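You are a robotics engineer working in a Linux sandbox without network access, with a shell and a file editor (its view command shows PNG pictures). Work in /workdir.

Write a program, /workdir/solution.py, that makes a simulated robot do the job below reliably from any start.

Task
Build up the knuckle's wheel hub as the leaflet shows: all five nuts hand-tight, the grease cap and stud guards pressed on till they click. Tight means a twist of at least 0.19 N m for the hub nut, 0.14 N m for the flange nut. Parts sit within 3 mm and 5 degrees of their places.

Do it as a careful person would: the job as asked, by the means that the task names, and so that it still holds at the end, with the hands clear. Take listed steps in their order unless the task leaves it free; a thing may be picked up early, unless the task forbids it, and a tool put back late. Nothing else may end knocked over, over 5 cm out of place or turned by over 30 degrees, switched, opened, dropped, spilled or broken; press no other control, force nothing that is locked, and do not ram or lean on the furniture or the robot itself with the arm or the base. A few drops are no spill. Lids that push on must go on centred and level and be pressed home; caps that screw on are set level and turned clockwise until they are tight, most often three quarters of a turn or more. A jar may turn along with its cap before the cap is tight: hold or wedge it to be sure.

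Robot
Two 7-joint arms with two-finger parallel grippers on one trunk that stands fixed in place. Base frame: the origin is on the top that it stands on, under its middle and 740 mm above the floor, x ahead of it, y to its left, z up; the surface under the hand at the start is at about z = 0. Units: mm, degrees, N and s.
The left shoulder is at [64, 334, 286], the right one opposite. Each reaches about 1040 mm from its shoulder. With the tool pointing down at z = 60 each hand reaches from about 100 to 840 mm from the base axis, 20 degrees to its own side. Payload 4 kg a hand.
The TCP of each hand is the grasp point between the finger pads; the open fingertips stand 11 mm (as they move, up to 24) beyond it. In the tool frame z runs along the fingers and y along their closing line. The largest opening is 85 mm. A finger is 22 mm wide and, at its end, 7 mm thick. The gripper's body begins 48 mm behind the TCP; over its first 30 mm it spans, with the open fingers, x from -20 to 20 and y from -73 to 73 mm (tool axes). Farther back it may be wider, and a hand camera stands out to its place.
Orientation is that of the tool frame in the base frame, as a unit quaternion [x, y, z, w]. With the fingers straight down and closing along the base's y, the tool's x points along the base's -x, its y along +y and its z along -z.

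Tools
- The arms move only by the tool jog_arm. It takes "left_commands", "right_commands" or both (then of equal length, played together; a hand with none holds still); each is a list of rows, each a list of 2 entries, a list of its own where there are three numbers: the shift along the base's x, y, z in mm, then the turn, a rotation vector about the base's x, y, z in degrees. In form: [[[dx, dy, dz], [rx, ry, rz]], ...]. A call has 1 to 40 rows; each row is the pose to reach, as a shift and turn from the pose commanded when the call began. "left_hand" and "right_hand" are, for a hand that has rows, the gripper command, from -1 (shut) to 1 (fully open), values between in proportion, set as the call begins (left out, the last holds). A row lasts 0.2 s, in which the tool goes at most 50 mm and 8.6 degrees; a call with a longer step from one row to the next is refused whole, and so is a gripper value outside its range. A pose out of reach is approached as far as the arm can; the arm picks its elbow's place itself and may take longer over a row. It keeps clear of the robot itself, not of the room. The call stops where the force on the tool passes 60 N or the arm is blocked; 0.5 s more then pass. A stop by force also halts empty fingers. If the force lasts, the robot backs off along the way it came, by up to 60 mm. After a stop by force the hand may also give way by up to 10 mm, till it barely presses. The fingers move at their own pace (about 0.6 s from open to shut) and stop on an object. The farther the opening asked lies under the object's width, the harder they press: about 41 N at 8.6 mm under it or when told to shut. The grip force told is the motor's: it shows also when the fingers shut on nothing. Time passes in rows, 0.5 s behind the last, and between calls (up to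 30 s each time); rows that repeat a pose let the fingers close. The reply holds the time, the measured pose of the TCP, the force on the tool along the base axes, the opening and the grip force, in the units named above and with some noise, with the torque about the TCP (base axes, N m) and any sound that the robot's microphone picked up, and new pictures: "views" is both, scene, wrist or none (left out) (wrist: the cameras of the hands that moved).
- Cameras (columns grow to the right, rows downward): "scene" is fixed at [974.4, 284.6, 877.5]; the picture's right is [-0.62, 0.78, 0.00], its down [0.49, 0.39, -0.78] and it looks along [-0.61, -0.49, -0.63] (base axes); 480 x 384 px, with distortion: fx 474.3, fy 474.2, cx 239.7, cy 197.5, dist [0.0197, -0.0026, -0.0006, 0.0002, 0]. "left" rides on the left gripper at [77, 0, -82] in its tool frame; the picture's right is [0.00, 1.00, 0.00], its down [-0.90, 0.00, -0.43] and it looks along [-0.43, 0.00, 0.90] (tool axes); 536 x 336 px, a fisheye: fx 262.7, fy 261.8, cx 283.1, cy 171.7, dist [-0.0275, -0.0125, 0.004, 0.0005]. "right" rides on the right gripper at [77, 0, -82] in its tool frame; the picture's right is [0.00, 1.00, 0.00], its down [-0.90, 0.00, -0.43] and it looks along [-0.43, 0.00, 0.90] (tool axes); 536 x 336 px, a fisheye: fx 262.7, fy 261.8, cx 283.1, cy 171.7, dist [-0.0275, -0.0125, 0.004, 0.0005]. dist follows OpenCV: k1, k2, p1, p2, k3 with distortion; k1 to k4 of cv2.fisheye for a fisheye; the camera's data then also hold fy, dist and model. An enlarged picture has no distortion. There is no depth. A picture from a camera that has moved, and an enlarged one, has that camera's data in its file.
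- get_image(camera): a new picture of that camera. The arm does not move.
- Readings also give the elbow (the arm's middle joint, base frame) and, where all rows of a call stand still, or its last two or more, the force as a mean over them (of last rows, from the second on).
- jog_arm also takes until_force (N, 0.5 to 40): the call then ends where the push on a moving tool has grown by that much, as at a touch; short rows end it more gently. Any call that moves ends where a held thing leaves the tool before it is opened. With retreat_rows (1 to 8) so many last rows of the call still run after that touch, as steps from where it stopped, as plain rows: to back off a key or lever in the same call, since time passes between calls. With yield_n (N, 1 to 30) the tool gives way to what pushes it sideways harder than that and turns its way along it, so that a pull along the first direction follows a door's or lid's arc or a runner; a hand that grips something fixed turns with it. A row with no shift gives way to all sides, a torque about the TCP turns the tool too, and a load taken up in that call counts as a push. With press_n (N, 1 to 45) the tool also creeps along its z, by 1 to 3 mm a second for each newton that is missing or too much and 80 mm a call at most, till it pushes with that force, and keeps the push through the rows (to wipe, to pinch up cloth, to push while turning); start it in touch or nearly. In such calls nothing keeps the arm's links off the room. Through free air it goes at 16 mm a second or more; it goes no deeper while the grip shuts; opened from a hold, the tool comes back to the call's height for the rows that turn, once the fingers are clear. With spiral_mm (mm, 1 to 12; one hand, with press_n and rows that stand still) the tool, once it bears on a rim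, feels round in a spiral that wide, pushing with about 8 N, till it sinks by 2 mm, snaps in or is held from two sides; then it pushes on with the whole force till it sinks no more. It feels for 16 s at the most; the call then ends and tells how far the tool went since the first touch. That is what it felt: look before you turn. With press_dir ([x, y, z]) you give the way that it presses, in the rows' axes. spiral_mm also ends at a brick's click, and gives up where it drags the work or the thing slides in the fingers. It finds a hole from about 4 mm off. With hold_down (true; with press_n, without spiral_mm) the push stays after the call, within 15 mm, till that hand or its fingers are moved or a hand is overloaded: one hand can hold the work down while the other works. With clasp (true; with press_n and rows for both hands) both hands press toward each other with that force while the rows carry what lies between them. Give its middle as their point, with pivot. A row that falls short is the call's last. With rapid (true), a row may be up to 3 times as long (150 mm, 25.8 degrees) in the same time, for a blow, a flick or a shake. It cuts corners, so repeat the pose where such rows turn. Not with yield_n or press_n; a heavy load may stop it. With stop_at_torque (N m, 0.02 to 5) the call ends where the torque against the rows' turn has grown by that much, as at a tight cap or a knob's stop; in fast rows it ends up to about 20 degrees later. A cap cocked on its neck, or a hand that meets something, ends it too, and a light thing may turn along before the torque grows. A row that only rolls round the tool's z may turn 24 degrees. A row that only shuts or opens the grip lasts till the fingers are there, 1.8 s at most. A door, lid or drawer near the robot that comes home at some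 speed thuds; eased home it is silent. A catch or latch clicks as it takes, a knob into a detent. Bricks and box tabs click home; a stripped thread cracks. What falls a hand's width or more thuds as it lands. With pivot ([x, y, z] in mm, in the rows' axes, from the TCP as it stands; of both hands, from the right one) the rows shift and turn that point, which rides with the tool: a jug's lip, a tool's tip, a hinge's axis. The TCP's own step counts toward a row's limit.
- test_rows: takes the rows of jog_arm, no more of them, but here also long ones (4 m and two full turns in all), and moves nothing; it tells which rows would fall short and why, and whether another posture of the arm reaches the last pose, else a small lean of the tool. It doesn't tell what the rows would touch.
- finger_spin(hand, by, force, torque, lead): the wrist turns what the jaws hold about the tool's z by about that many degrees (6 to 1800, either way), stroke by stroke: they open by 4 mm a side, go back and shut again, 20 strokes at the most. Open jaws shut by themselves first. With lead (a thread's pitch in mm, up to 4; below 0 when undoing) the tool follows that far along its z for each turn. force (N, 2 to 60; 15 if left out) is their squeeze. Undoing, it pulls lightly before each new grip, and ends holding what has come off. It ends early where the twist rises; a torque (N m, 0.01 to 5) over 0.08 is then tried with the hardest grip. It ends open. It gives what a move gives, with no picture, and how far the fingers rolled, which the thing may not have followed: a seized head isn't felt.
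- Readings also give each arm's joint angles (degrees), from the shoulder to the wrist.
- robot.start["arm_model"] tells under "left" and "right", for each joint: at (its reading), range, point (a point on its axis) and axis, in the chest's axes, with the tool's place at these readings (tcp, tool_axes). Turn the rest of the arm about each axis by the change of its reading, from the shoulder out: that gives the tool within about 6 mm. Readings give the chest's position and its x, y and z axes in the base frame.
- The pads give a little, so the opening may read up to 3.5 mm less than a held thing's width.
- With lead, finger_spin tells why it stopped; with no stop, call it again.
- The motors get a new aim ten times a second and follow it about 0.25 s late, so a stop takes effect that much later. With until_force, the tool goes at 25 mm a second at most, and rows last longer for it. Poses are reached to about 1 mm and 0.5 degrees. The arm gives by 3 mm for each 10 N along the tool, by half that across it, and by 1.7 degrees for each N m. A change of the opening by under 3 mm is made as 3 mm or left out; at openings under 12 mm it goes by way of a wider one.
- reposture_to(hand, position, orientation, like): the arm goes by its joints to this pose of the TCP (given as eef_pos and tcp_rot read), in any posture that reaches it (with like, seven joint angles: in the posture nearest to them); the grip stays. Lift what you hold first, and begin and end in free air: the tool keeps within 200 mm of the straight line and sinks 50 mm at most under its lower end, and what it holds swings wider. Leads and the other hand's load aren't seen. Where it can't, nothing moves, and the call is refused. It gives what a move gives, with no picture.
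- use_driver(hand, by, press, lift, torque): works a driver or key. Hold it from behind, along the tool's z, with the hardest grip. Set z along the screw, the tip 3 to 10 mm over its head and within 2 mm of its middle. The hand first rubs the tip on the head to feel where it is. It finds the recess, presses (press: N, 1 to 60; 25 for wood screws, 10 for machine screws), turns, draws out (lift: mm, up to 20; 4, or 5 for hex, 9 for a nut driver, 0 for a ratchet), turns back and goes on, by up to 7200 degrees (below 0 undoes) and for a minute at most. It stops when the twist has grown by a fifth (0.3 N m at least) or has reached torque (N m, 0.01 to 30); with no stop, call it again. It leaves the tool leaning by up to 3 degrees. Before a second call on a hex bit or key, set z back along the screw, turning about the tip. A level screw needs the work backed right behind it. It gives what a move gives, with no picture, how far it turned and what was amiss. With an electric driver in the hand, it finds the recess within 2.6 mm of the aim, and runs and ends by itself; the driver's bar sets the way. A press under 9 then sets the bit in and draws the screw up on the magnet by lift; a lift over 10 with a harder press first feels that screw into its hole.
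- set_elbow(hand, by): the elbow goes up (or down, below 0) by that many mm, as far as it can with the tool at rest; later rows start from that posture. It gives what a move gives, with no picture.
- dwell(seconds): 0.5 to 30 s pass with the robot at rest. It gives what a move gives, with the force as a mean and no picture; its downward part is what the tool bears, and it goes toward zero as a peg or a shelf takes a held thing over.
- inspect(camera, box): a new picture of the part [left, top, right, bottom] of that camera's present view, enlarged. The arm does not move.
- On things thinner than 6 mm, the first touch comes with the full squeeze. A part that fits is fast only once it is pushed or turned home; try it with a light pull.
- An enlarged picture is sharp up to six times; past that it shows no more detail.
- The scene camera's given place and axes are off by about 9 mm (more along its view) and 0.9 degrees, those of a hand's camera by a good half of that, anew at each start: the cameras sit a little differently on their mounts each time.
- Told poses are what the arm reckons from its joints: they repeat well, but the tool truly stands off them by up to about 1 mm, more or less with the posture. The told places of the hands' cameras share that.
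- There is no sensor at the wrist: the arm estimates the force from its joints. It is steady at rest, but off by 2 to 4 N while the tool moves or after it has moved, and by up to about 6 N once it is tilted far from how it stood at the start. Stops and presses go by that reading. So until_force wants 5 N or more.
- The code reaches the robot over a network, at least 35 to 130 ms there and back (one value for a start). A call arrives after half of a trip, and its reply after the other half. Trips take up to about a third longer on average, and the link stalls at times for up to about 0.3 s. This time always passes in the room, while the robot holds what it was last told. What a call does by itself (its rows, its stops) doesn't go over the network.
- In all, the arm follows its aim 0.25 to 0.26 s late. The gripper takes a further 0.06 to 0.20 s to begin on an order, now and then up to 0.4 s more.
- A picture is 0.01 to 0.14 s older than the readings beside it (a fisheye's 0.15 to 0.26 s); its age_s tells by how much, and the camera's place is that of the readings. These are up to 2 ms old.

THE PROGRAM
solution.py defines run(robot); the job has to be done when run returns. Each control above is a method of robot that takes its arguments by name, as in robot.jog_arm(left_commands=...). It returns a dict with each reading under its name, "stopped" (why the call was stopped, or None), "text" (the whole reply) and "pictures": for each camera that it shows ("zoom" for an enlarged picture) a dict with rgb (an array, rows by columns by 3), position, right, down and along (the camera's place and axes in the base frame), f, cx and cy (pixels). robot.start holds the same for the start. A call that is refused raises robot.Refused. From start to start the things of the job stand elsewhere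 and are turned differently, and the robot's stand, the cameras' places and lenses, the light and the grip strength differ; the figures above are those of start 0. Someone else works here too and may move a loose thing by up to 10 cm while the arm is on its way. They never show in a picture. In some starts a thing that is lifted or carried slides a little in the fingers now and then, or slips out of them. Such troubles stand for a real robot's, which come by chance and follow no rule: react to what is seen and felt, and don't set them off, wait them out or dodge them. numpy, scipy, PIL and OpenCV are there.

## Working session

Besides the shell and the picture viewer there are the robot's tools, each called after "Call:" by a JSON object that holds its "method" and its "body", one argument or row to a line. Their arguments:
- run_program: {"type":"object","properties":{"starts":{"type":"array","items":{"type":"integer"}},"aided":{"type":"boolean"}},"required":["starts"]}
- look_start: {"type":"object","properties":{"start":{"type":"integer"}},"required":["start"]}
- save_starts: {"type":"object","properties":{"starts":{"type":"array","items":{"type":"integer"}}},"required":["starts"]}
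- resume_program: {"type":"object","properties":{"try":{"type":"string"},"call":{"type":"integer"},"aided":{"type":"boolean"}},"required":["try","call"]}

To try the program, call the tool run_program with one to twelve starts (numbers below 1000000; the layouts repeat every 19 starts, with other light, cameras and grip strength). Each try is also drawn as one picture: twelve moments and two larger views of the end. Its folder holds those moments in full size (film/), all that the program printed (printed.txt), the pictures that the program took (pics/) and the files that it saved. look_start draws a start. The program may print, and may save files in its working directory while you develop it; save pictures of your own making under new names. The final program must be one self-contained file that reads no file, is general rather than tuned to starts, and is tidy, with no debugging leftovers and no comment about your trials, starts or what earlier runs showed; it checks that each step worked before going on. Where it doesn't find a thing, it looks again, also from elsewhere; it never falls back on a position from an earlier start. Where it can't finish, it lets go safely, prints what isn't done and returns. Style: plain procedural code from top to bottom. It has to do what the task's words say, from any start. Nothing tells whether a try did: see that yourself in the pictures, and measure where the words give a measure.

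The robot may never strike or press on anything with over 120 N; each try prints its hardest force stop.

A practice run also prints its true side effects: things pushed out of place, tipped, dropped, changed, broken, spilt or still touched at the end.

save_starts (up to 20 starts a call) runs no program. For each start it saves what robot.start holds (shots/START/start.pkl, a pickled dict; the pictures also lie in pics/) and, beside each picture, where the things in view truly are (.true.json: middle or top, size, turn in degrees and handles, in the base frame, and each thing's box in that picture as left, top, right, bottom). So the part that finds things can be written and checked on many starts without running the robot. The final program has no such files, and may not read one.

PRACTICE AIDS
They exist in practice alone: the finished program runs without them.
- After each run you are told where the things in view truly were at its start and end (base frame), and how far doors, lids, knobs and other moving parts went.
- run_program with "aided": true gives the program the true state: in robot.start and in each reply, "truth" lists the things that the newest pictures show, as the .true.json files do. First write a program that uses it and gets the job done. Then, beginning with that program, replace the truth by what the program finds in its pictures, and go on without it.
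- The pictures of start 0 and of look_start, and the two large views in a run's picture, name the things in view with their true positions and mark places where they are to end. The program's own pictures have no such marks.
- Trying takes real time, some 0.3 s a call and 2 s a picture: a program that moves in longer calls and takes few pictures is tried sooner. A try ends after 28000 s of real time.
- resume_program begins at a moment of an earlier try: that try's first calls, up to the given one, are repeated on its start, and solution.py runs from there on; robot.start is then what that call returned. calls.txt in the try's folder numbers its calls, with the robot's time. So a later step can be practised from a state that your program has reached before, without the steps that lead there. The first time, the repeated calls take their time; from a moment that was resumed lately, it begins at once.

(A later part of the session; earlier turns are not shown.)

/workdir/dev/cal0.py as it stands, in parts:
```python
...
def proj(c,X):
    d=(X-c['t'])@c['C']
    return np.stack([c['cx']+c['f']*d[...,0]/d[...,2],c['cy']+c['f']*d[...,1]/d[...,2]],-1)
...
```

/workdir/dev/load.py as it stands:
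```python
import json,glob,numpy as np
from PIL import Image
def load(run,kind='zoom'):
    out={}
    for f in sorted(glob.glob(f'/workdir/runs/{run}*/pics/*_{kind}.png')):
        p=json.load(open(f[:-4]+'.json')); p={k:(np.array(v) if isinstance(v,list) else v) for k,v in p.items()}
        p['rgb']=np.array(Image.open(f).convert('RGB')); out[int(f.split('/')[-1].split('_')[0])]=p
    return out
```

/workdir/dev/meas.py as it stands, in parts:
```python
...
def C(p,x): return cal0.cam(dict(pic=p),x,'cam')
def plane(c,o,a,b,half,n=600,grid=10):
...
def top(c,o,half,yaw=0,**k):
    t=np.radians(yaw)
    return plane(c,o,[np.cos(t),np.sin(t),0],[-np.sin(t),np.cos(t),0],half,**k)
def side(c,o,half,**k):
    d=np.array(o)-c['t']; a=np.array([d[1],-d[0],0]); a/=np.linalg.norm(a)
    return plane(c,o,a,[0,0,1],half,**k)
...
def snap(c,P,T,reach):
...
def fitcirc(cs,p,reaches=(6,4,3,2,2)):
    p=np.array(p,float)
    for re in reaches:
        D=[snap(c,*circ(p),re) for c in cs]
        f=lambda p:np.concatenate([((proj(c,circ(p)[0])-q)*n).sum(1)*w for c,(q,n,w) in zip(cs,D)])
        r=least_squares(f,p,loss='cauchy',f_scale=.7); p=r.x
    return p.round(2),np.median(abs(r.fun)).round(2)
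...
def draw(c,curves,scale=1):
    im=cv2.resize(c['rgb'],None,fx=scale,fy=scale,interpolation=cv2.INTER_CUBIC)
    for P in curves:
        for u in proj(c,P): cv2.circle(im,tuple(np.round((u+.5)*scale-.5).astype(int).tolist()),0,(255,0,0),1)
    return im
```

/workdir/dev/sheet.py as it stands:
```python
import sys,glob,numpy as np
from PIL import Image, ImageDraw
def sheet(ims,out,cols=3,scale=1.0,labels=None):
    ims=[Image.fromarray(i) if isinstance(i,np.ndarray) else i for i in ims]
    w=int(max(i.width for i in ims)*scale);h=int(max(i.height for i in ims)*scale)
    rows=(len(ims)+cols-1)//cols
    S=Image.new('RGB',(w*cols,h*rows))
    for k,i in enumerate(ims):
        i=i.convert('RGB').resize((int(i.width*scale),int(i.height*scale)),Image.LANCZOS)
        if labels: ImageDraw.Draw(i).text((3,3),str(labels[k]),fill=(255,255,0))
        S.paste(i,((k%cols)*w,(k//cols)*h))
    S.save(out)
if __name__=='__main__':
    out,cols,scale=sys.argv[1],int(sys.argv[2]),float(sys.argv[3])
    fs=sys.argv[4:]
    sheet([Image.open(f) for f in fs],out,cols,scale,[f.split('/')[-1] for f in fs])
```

```bash
cd /workdir; python3 - <<'EOF'
import sys; sys.path.insert(0,'/workdir/dev')
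from meas import *
x=np.load('dev/x1.npy')
L=pickle.load(open('runs/008_start1/log.pkl','rb'))
B=[C(e['pic'],x) for e in L if e['tag']=='boss']
E=[C(e['pic'],x) for e in L if e['tag']=='ear']
A=[C(e['pic'],x) for e in L if e['tag']=='all']
for vs,p in [(E[:3],[403.8,-233.3,215,6.5]),(E[3:],[403.8,-363.6,215,6.5])]:
    print(fitcirc(vs,p,(20,12,8,5,3,3)))
def frame(a,b):
    n=np.array([a,b,np.sqrt(1-a*a-b*b)]); e=np.cross(n,[1,0,0]); e/=np.linalg.norm(e); return n,e,np.cross(n,e)
def geo(p,c):
    n,e,f=frame(p[3],p[4]); a=np.arange(48)*2*np.pi/48
    P=p[:3]+p[5]*(np.cos(a)[:,None]*e+np.sin(a)[:,None]*f); T=-np.sin(a)[:,None]*e+np.cos(a)[:,None]*f
    return P,T
p=np.array([273.3,-215.7,232,-.25,.5,4.2])
for re in (16,10,6,4,3):
    D=[snap(c,*geo(p,c),re) for c in B]
    f=lambda p:np.concatenate([((proj(c,geo(p,c)[0])-q)*n).sum(1)*w for c,(q,n,w) in zip(B,D)])
    r=least_squares(f,p,loss='cauchy',f_scale=1.5); p=r.x
print(p.round(3),np.median(abs(r.fun)))
n,e,f=frame(p[3],p[4]); print(n,np.degrees(np.arccos(n[2])),np.degrees(np.arctan2(n[1],n[0])))
ims=[]
for c in B:
    s=np.cross(n,p[:3]-c['t']); s/=np.linalg.norm(s); t=np.linspace(-22,0,30)[:,None]
    ims.append(draw(c,[geo(p,c)[0],p[:3]+t*n+9*s,p[:3]+t*n-9*s,p[:3]+np.linspace(-22,20,60)[:,None]*n]))
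ims+=[E[0]['rgb']]
H=[C(e['pic'],np.zeros(7)) for e in L if e['tag']=='hand' and e['box']]
ims+=[plane(h,[450,-40,420],[1,0,0],[0,0,1],160,n=536,grid=20) for h in H]
ims+=[top(A[0],[313.6,-300.2,210],200,n=536,grid=20),top(A[1],[313.6,-300.2,10],200,n=536,grid=20)]
sheet(ims,'v/a.png',4,0.9)
EOF
```

```text
(array([ 404.14, -233.02,  216.42,    6.13]), np.float64(0.74))
(array([ 403.17, -363.97,  218.42,    6.12]), np.float64(0.68))
[ 274.   -217.15  232.86   -0.24    0.54    3.87] 1.01864858762573
[-0.25  0.54  0.81] 36.23225417459628 114.51744431641704
```

View /workdir/v/a.png

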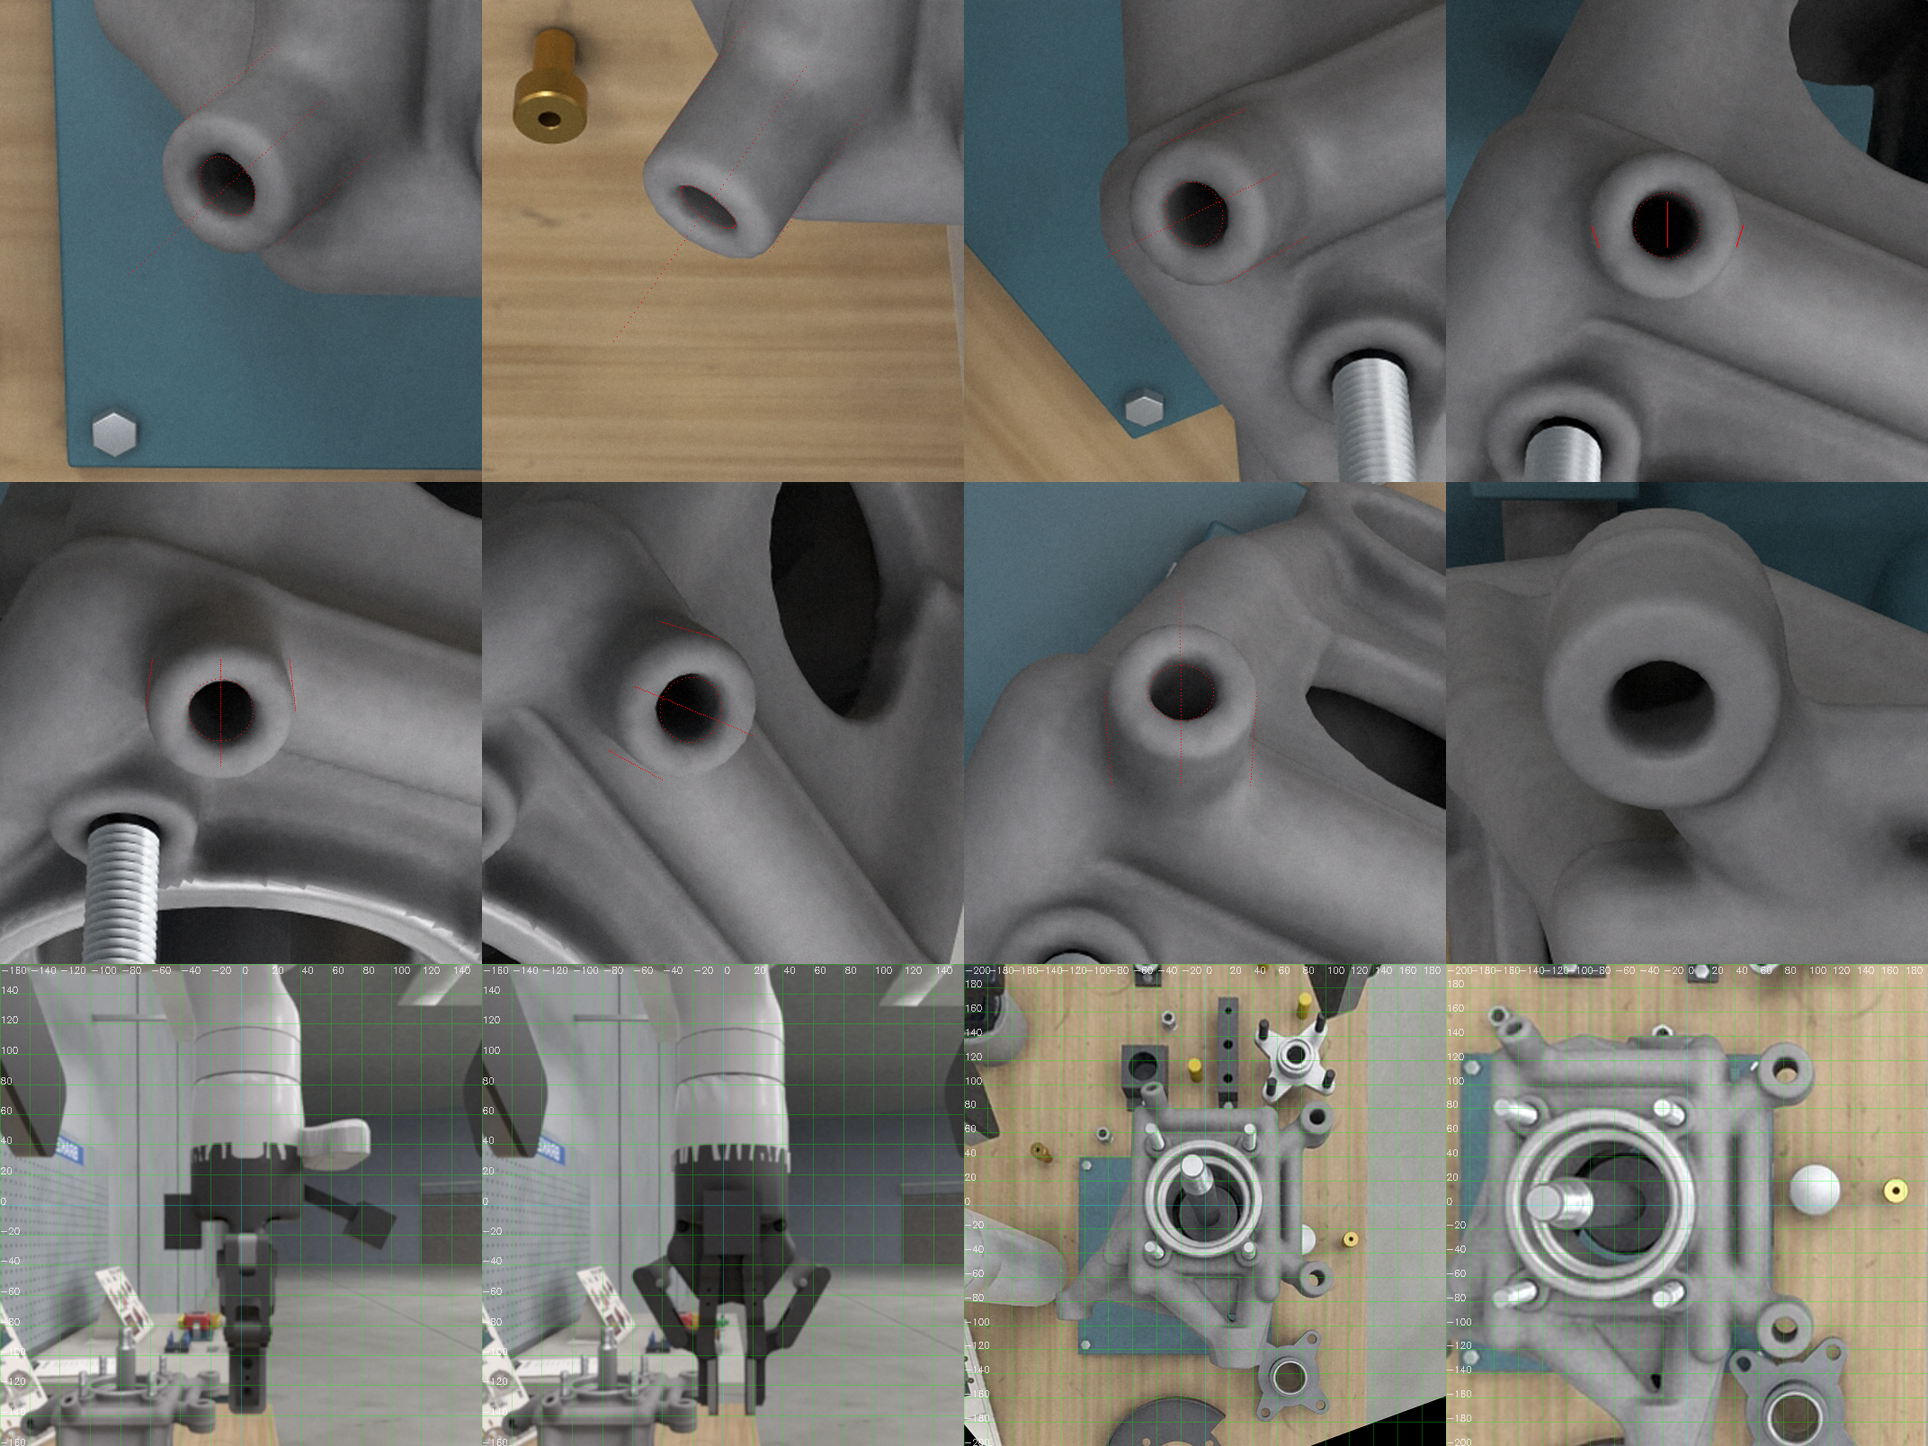

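```bash
cd /workdir; python3 - <<'EOF'
import sys; sys.path.insert(0,'/workdir/dev')
from meas import *
x=np.load('dev/x1.npy')
L=pickle.load(open('runs/008_start1/log.pkl','rb'))
B=[C(e['pic'],x) for e in L if e['tag']=='boss']
P=load('006');Q=load('007')
n=np.array([-.245,.538,.806]); o=np.array([274,-217.15,232.86])
ims=[]
for c in (B[0],B[1],B[6]):
    s=np.cross(n,o-c['t']); s/=np.linalg.norm(s); ims.append(plane(c,o-8*n,s,n,20,n=400,grid=4))
hub=[C(P[i],x) for i in (50,57,61)]+[C(Q[25],x)]
br=[C(P[i],x) for i in (32,38,43)]
for p in [[409,-72.5,76,5.2]]: pass
t=np.radians(98); Rz=np.array([[np.cos(t),-np.sin(t)],[np.sin(t),np.cos(t)]])
for d in ([35.4,35.4],[-35.4,35.4],[35.4,-35.4],[-35.4,-35.4]):
    q=np.array([407.5,-75.5])+Rz@d; print('stud',fitcirc(hub[:2],[*q,76,5.2],(8,5,3,2)))
for z,r in [(62,12.3),(62,16.5),(65,17.5),(65,20),(61,23),(60,24)]: print(z,r,fitcirc(hub[:2],[407.5,-75.5,z,r],(5,3,2,2)))
for z,r in [(48,19.5),(48,21),(48,22),(44,26),(43,27),(30,39)]: print(z,r,fitcirc(br,[405,-465,z,r],(5,3,2,2)))
ims+=[side(hub[2],[407.5,-75.5,55],30,n=400,grid=4)]
S=[dict(t=np.array(p['position']),C=np.array([p['right'],p['down'],p['along']]).T,f=p['f'],cx=p['cx'],cy=p['cy'],rgb=p['rgb']) for p in load('003').values()]
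ims+=[side(S[6],[409,-74,40],64,n=400,grid=8),side(S[7],[405,-465,30],64,n=400,grid=8),side(S[5],[313.6,-300,130],140,n=400,grid=20)]
ims+=[top(C(Q[26],x),[325,-20,22],90,n=400)]
A=[C(e['pic'],x) for e in L if e['tag']=='all']
ims+=[top(C(p,x),[313.6,-300.2,10],240,n=400,grid=20) for p in list(load('004').values())[1:4:2]]
ims+=[top(A[2],[313.6,-300.2,190],200,n=400,grid=20),top(C(P[37],x),[160,-600,0],200,n=400,grid=20)]
sheet(ims,'v/a.png',4,1.2)
EOF
```

```text
stud (array([368.8 , -45.6 ,  76.56,   4.54]), np.float64(0.35))
stud (array([ 378.15, -113.98,   76.88,    4.59]), np.float64(0.29))
stud (array([437.39, -36.36,  75.05,   5.94]), np.float64(0.2))
stud (array([ 446.59, -104.74,   75.18,    5.94]), np.float64(0.22))
62 12.3 (array([407.89, -75.16,  64.78,  11.38]), np.float64(0.23))
62 16.5 (array([407.29, -75.03,  65.35,  16.75]), np.float64(0.59))
65 17.5 (array([407.08, -75.41,  66.34,  17.33]), np.float64(0.38))
65 20 (array([407.11, -75.81,  64.11,  18.78]), np.float64(0.62))
61 23 (array([408.24, -74.7 ,  65.03,  22.58]), np.float64(0.41))
60 24 (array([408.03, -74.91,  61.2 ,  24.  ]), np.float64(0.61))
48 19.5 (array([ 404.9 , -466.55,   49.12,   18.34]), np.float64(0.55))
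48 21 (array([ 404.7 , -466.16,   48.35,   21.  ]), np.float64(0.62))
48 22 (array([ 404.36, -465.65,   47.85,   21.36]), np.float64(0.56))
44 26 (array([ 404.32, -465.53,   43.14,   25.6 ]), np.float64(0.57))
43 27 (array([ 404.33, -465.5 ,   43.16,   25.63]), np.float64(0.57))
30 39 (array([ 404.62, -465.43,   30.62,   39.38]), np.float64(0.59))
```

View /workdir/v/a.png

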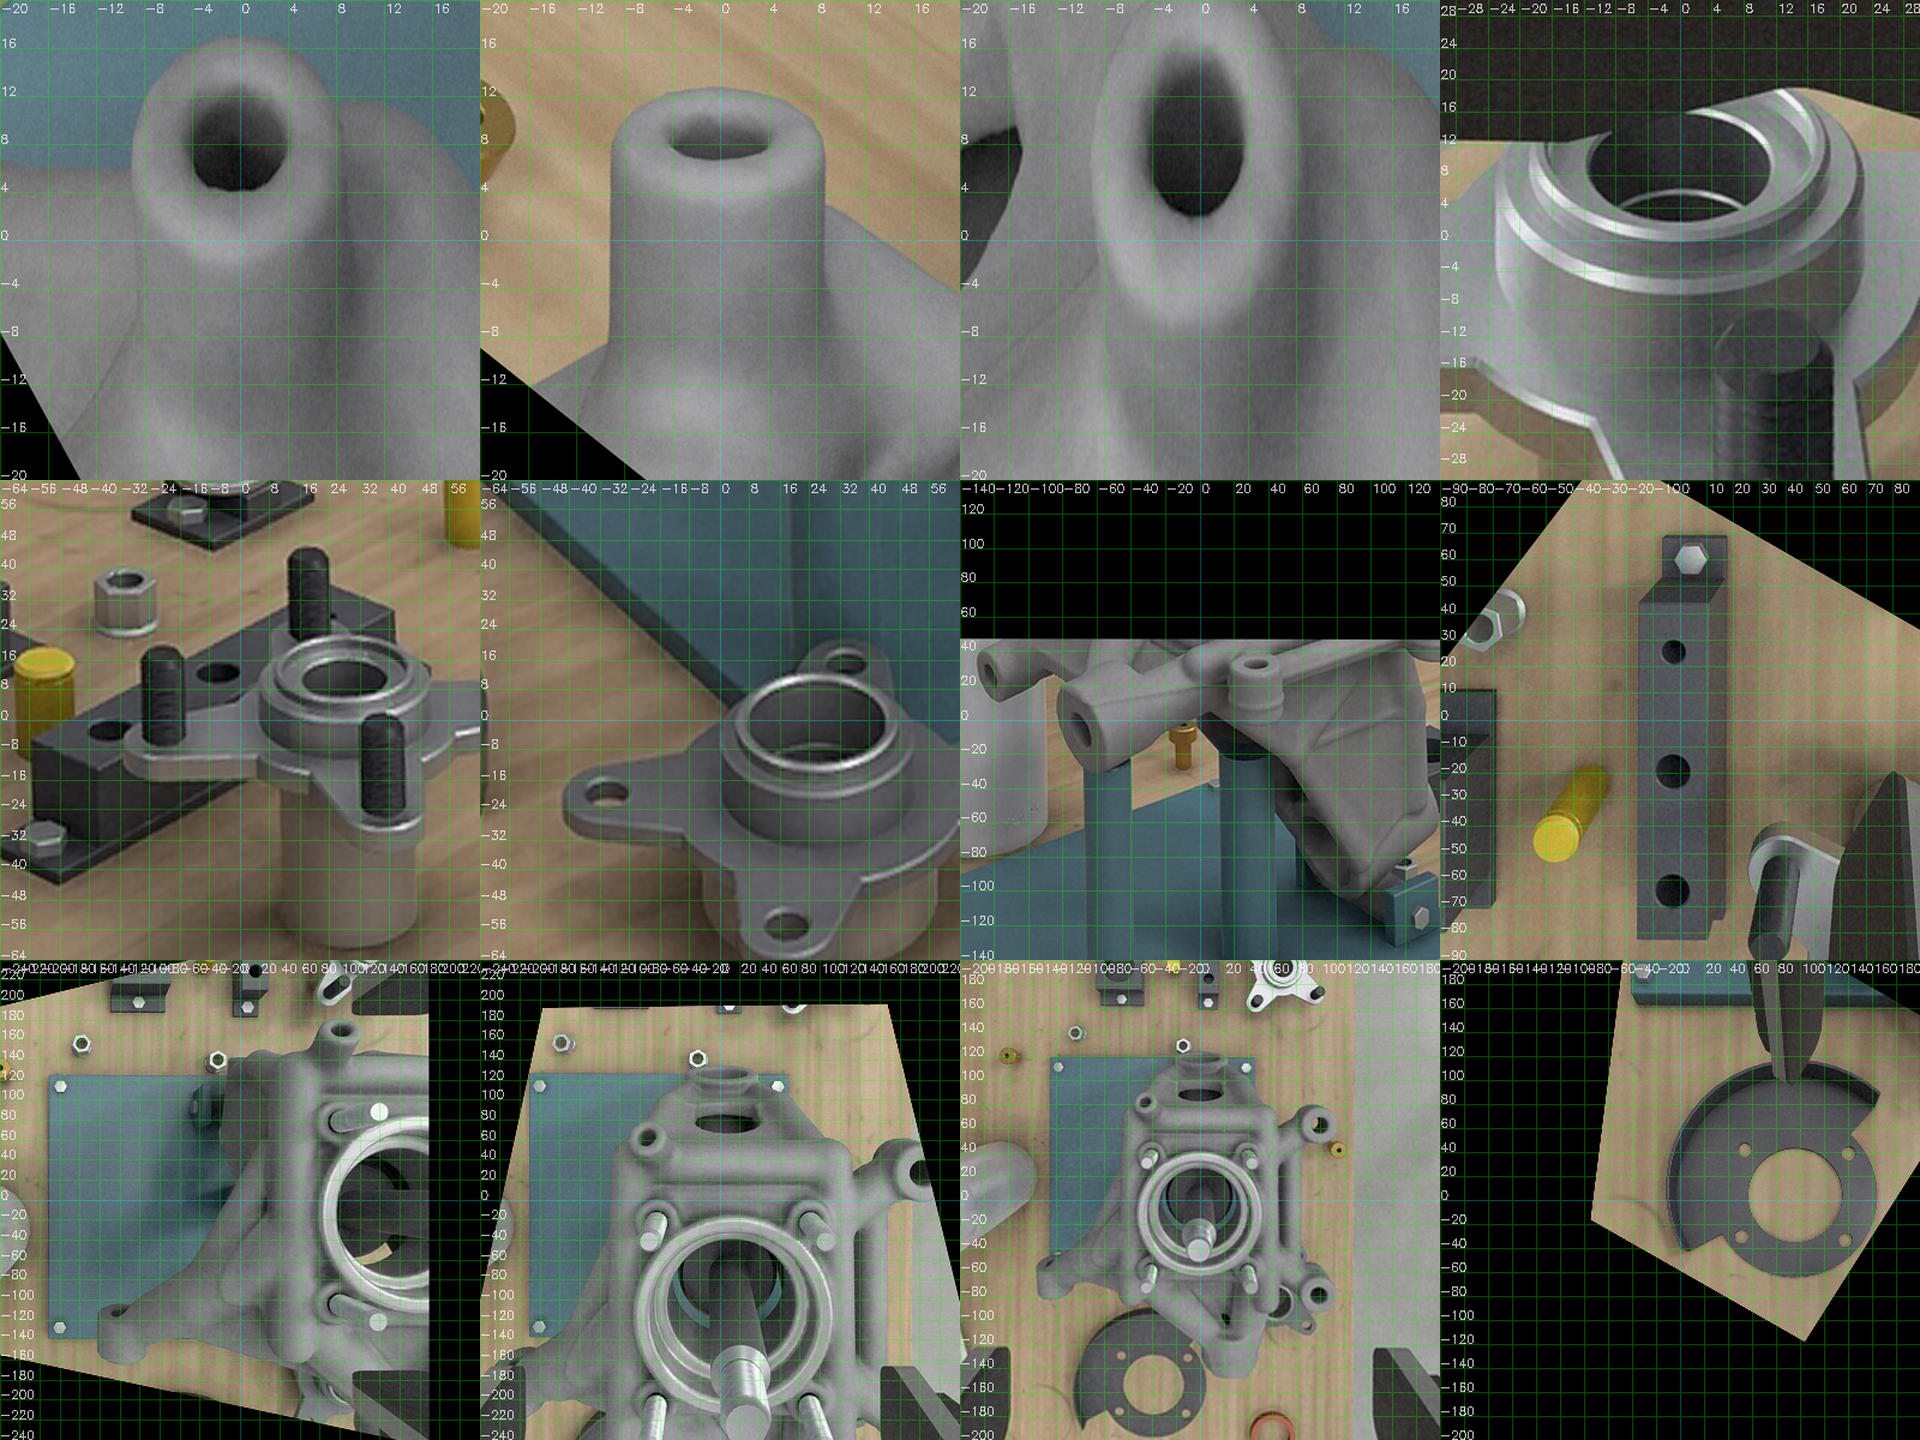

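```bash
cd /workdir; python3 - <<'EOF'
import sys; sys.path.insert(0,'/workdir/dev')
from meas import *
x=np.load('dev/x1.npy')
V=[]
for r in ['004','005','006','007','008']:
    for k,p in load(r).items():
        if abs(p['position'][0]-1289)<5 or (r=='008' and p['position'][1]>200): continue
        V.append(C(p,x))
g=np.arange(-200,160,3.);h=np.arange(-180,180,3.);zs=np.arange(14,240,6.)
X=np.stack(np.meshgrid(313.6+g,-300.2+h,zs,indexing='ij'),-1).astype(np.float32)
free=np.zeros(X.shape[:3],int)
for c in V:
    f=cv2.GaussianBlur(c['rgb'].astype(np.float32),(0,0),1.5); s=f.sum(-1)+1; ch=(f[...,0]-f[...,2])/s
    m=((ch>0.12)|(ch<-0.09))&(s>90); m=cv2.erode(m.astype(np.uint8),np.ones((5,5)))
    u=proj(c,X); d=((X-c['t'])@c['C'])[...,2]
    ok=(d>20)&(u>0).all(-1)&(u<535).all(-1)
    ui=np.clip(u,0,535).astype(int); free+=ok*m[ui[...,1],ui[...,0]]
occ=free==0
top_=np.where(occ,zs,0).max(-1)
ims=[]
for z in (26,50,80,110,140,170,194,212):
    k=abs(zs-z).argmin(); im=cv2.resize((occ[:,:,k].T[::-1]*150).astype(np.uint8),None,fx=4,fy=4,interpolation=cv2.INTER_NEAREST); im=cv2.cvtColor(im,cv2.COLOR_GRAY2RGB)
    for v in range(-200,200,40):
        a=int((v+200)/3*4); cv2.line(im,(a,0),(a,480),(0,120,0)); cv2.putText(im,str(v),(a,475),0,.35,(255,255,0))
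        b=int((178-v)/3*4); cv2.line(im,(0,b),(480,b),(0,120,0)); cv2.putText(im,str(v),(0,b),0,.35,(255,255,0))
    cv2.putText(im,'z%d'%zs[k],(400,20),0,.6,(255,255,255)); ims.append(im)
sheet(ims,'v/a.png',4,0.9)
EOF
```

```text
(no output)
```

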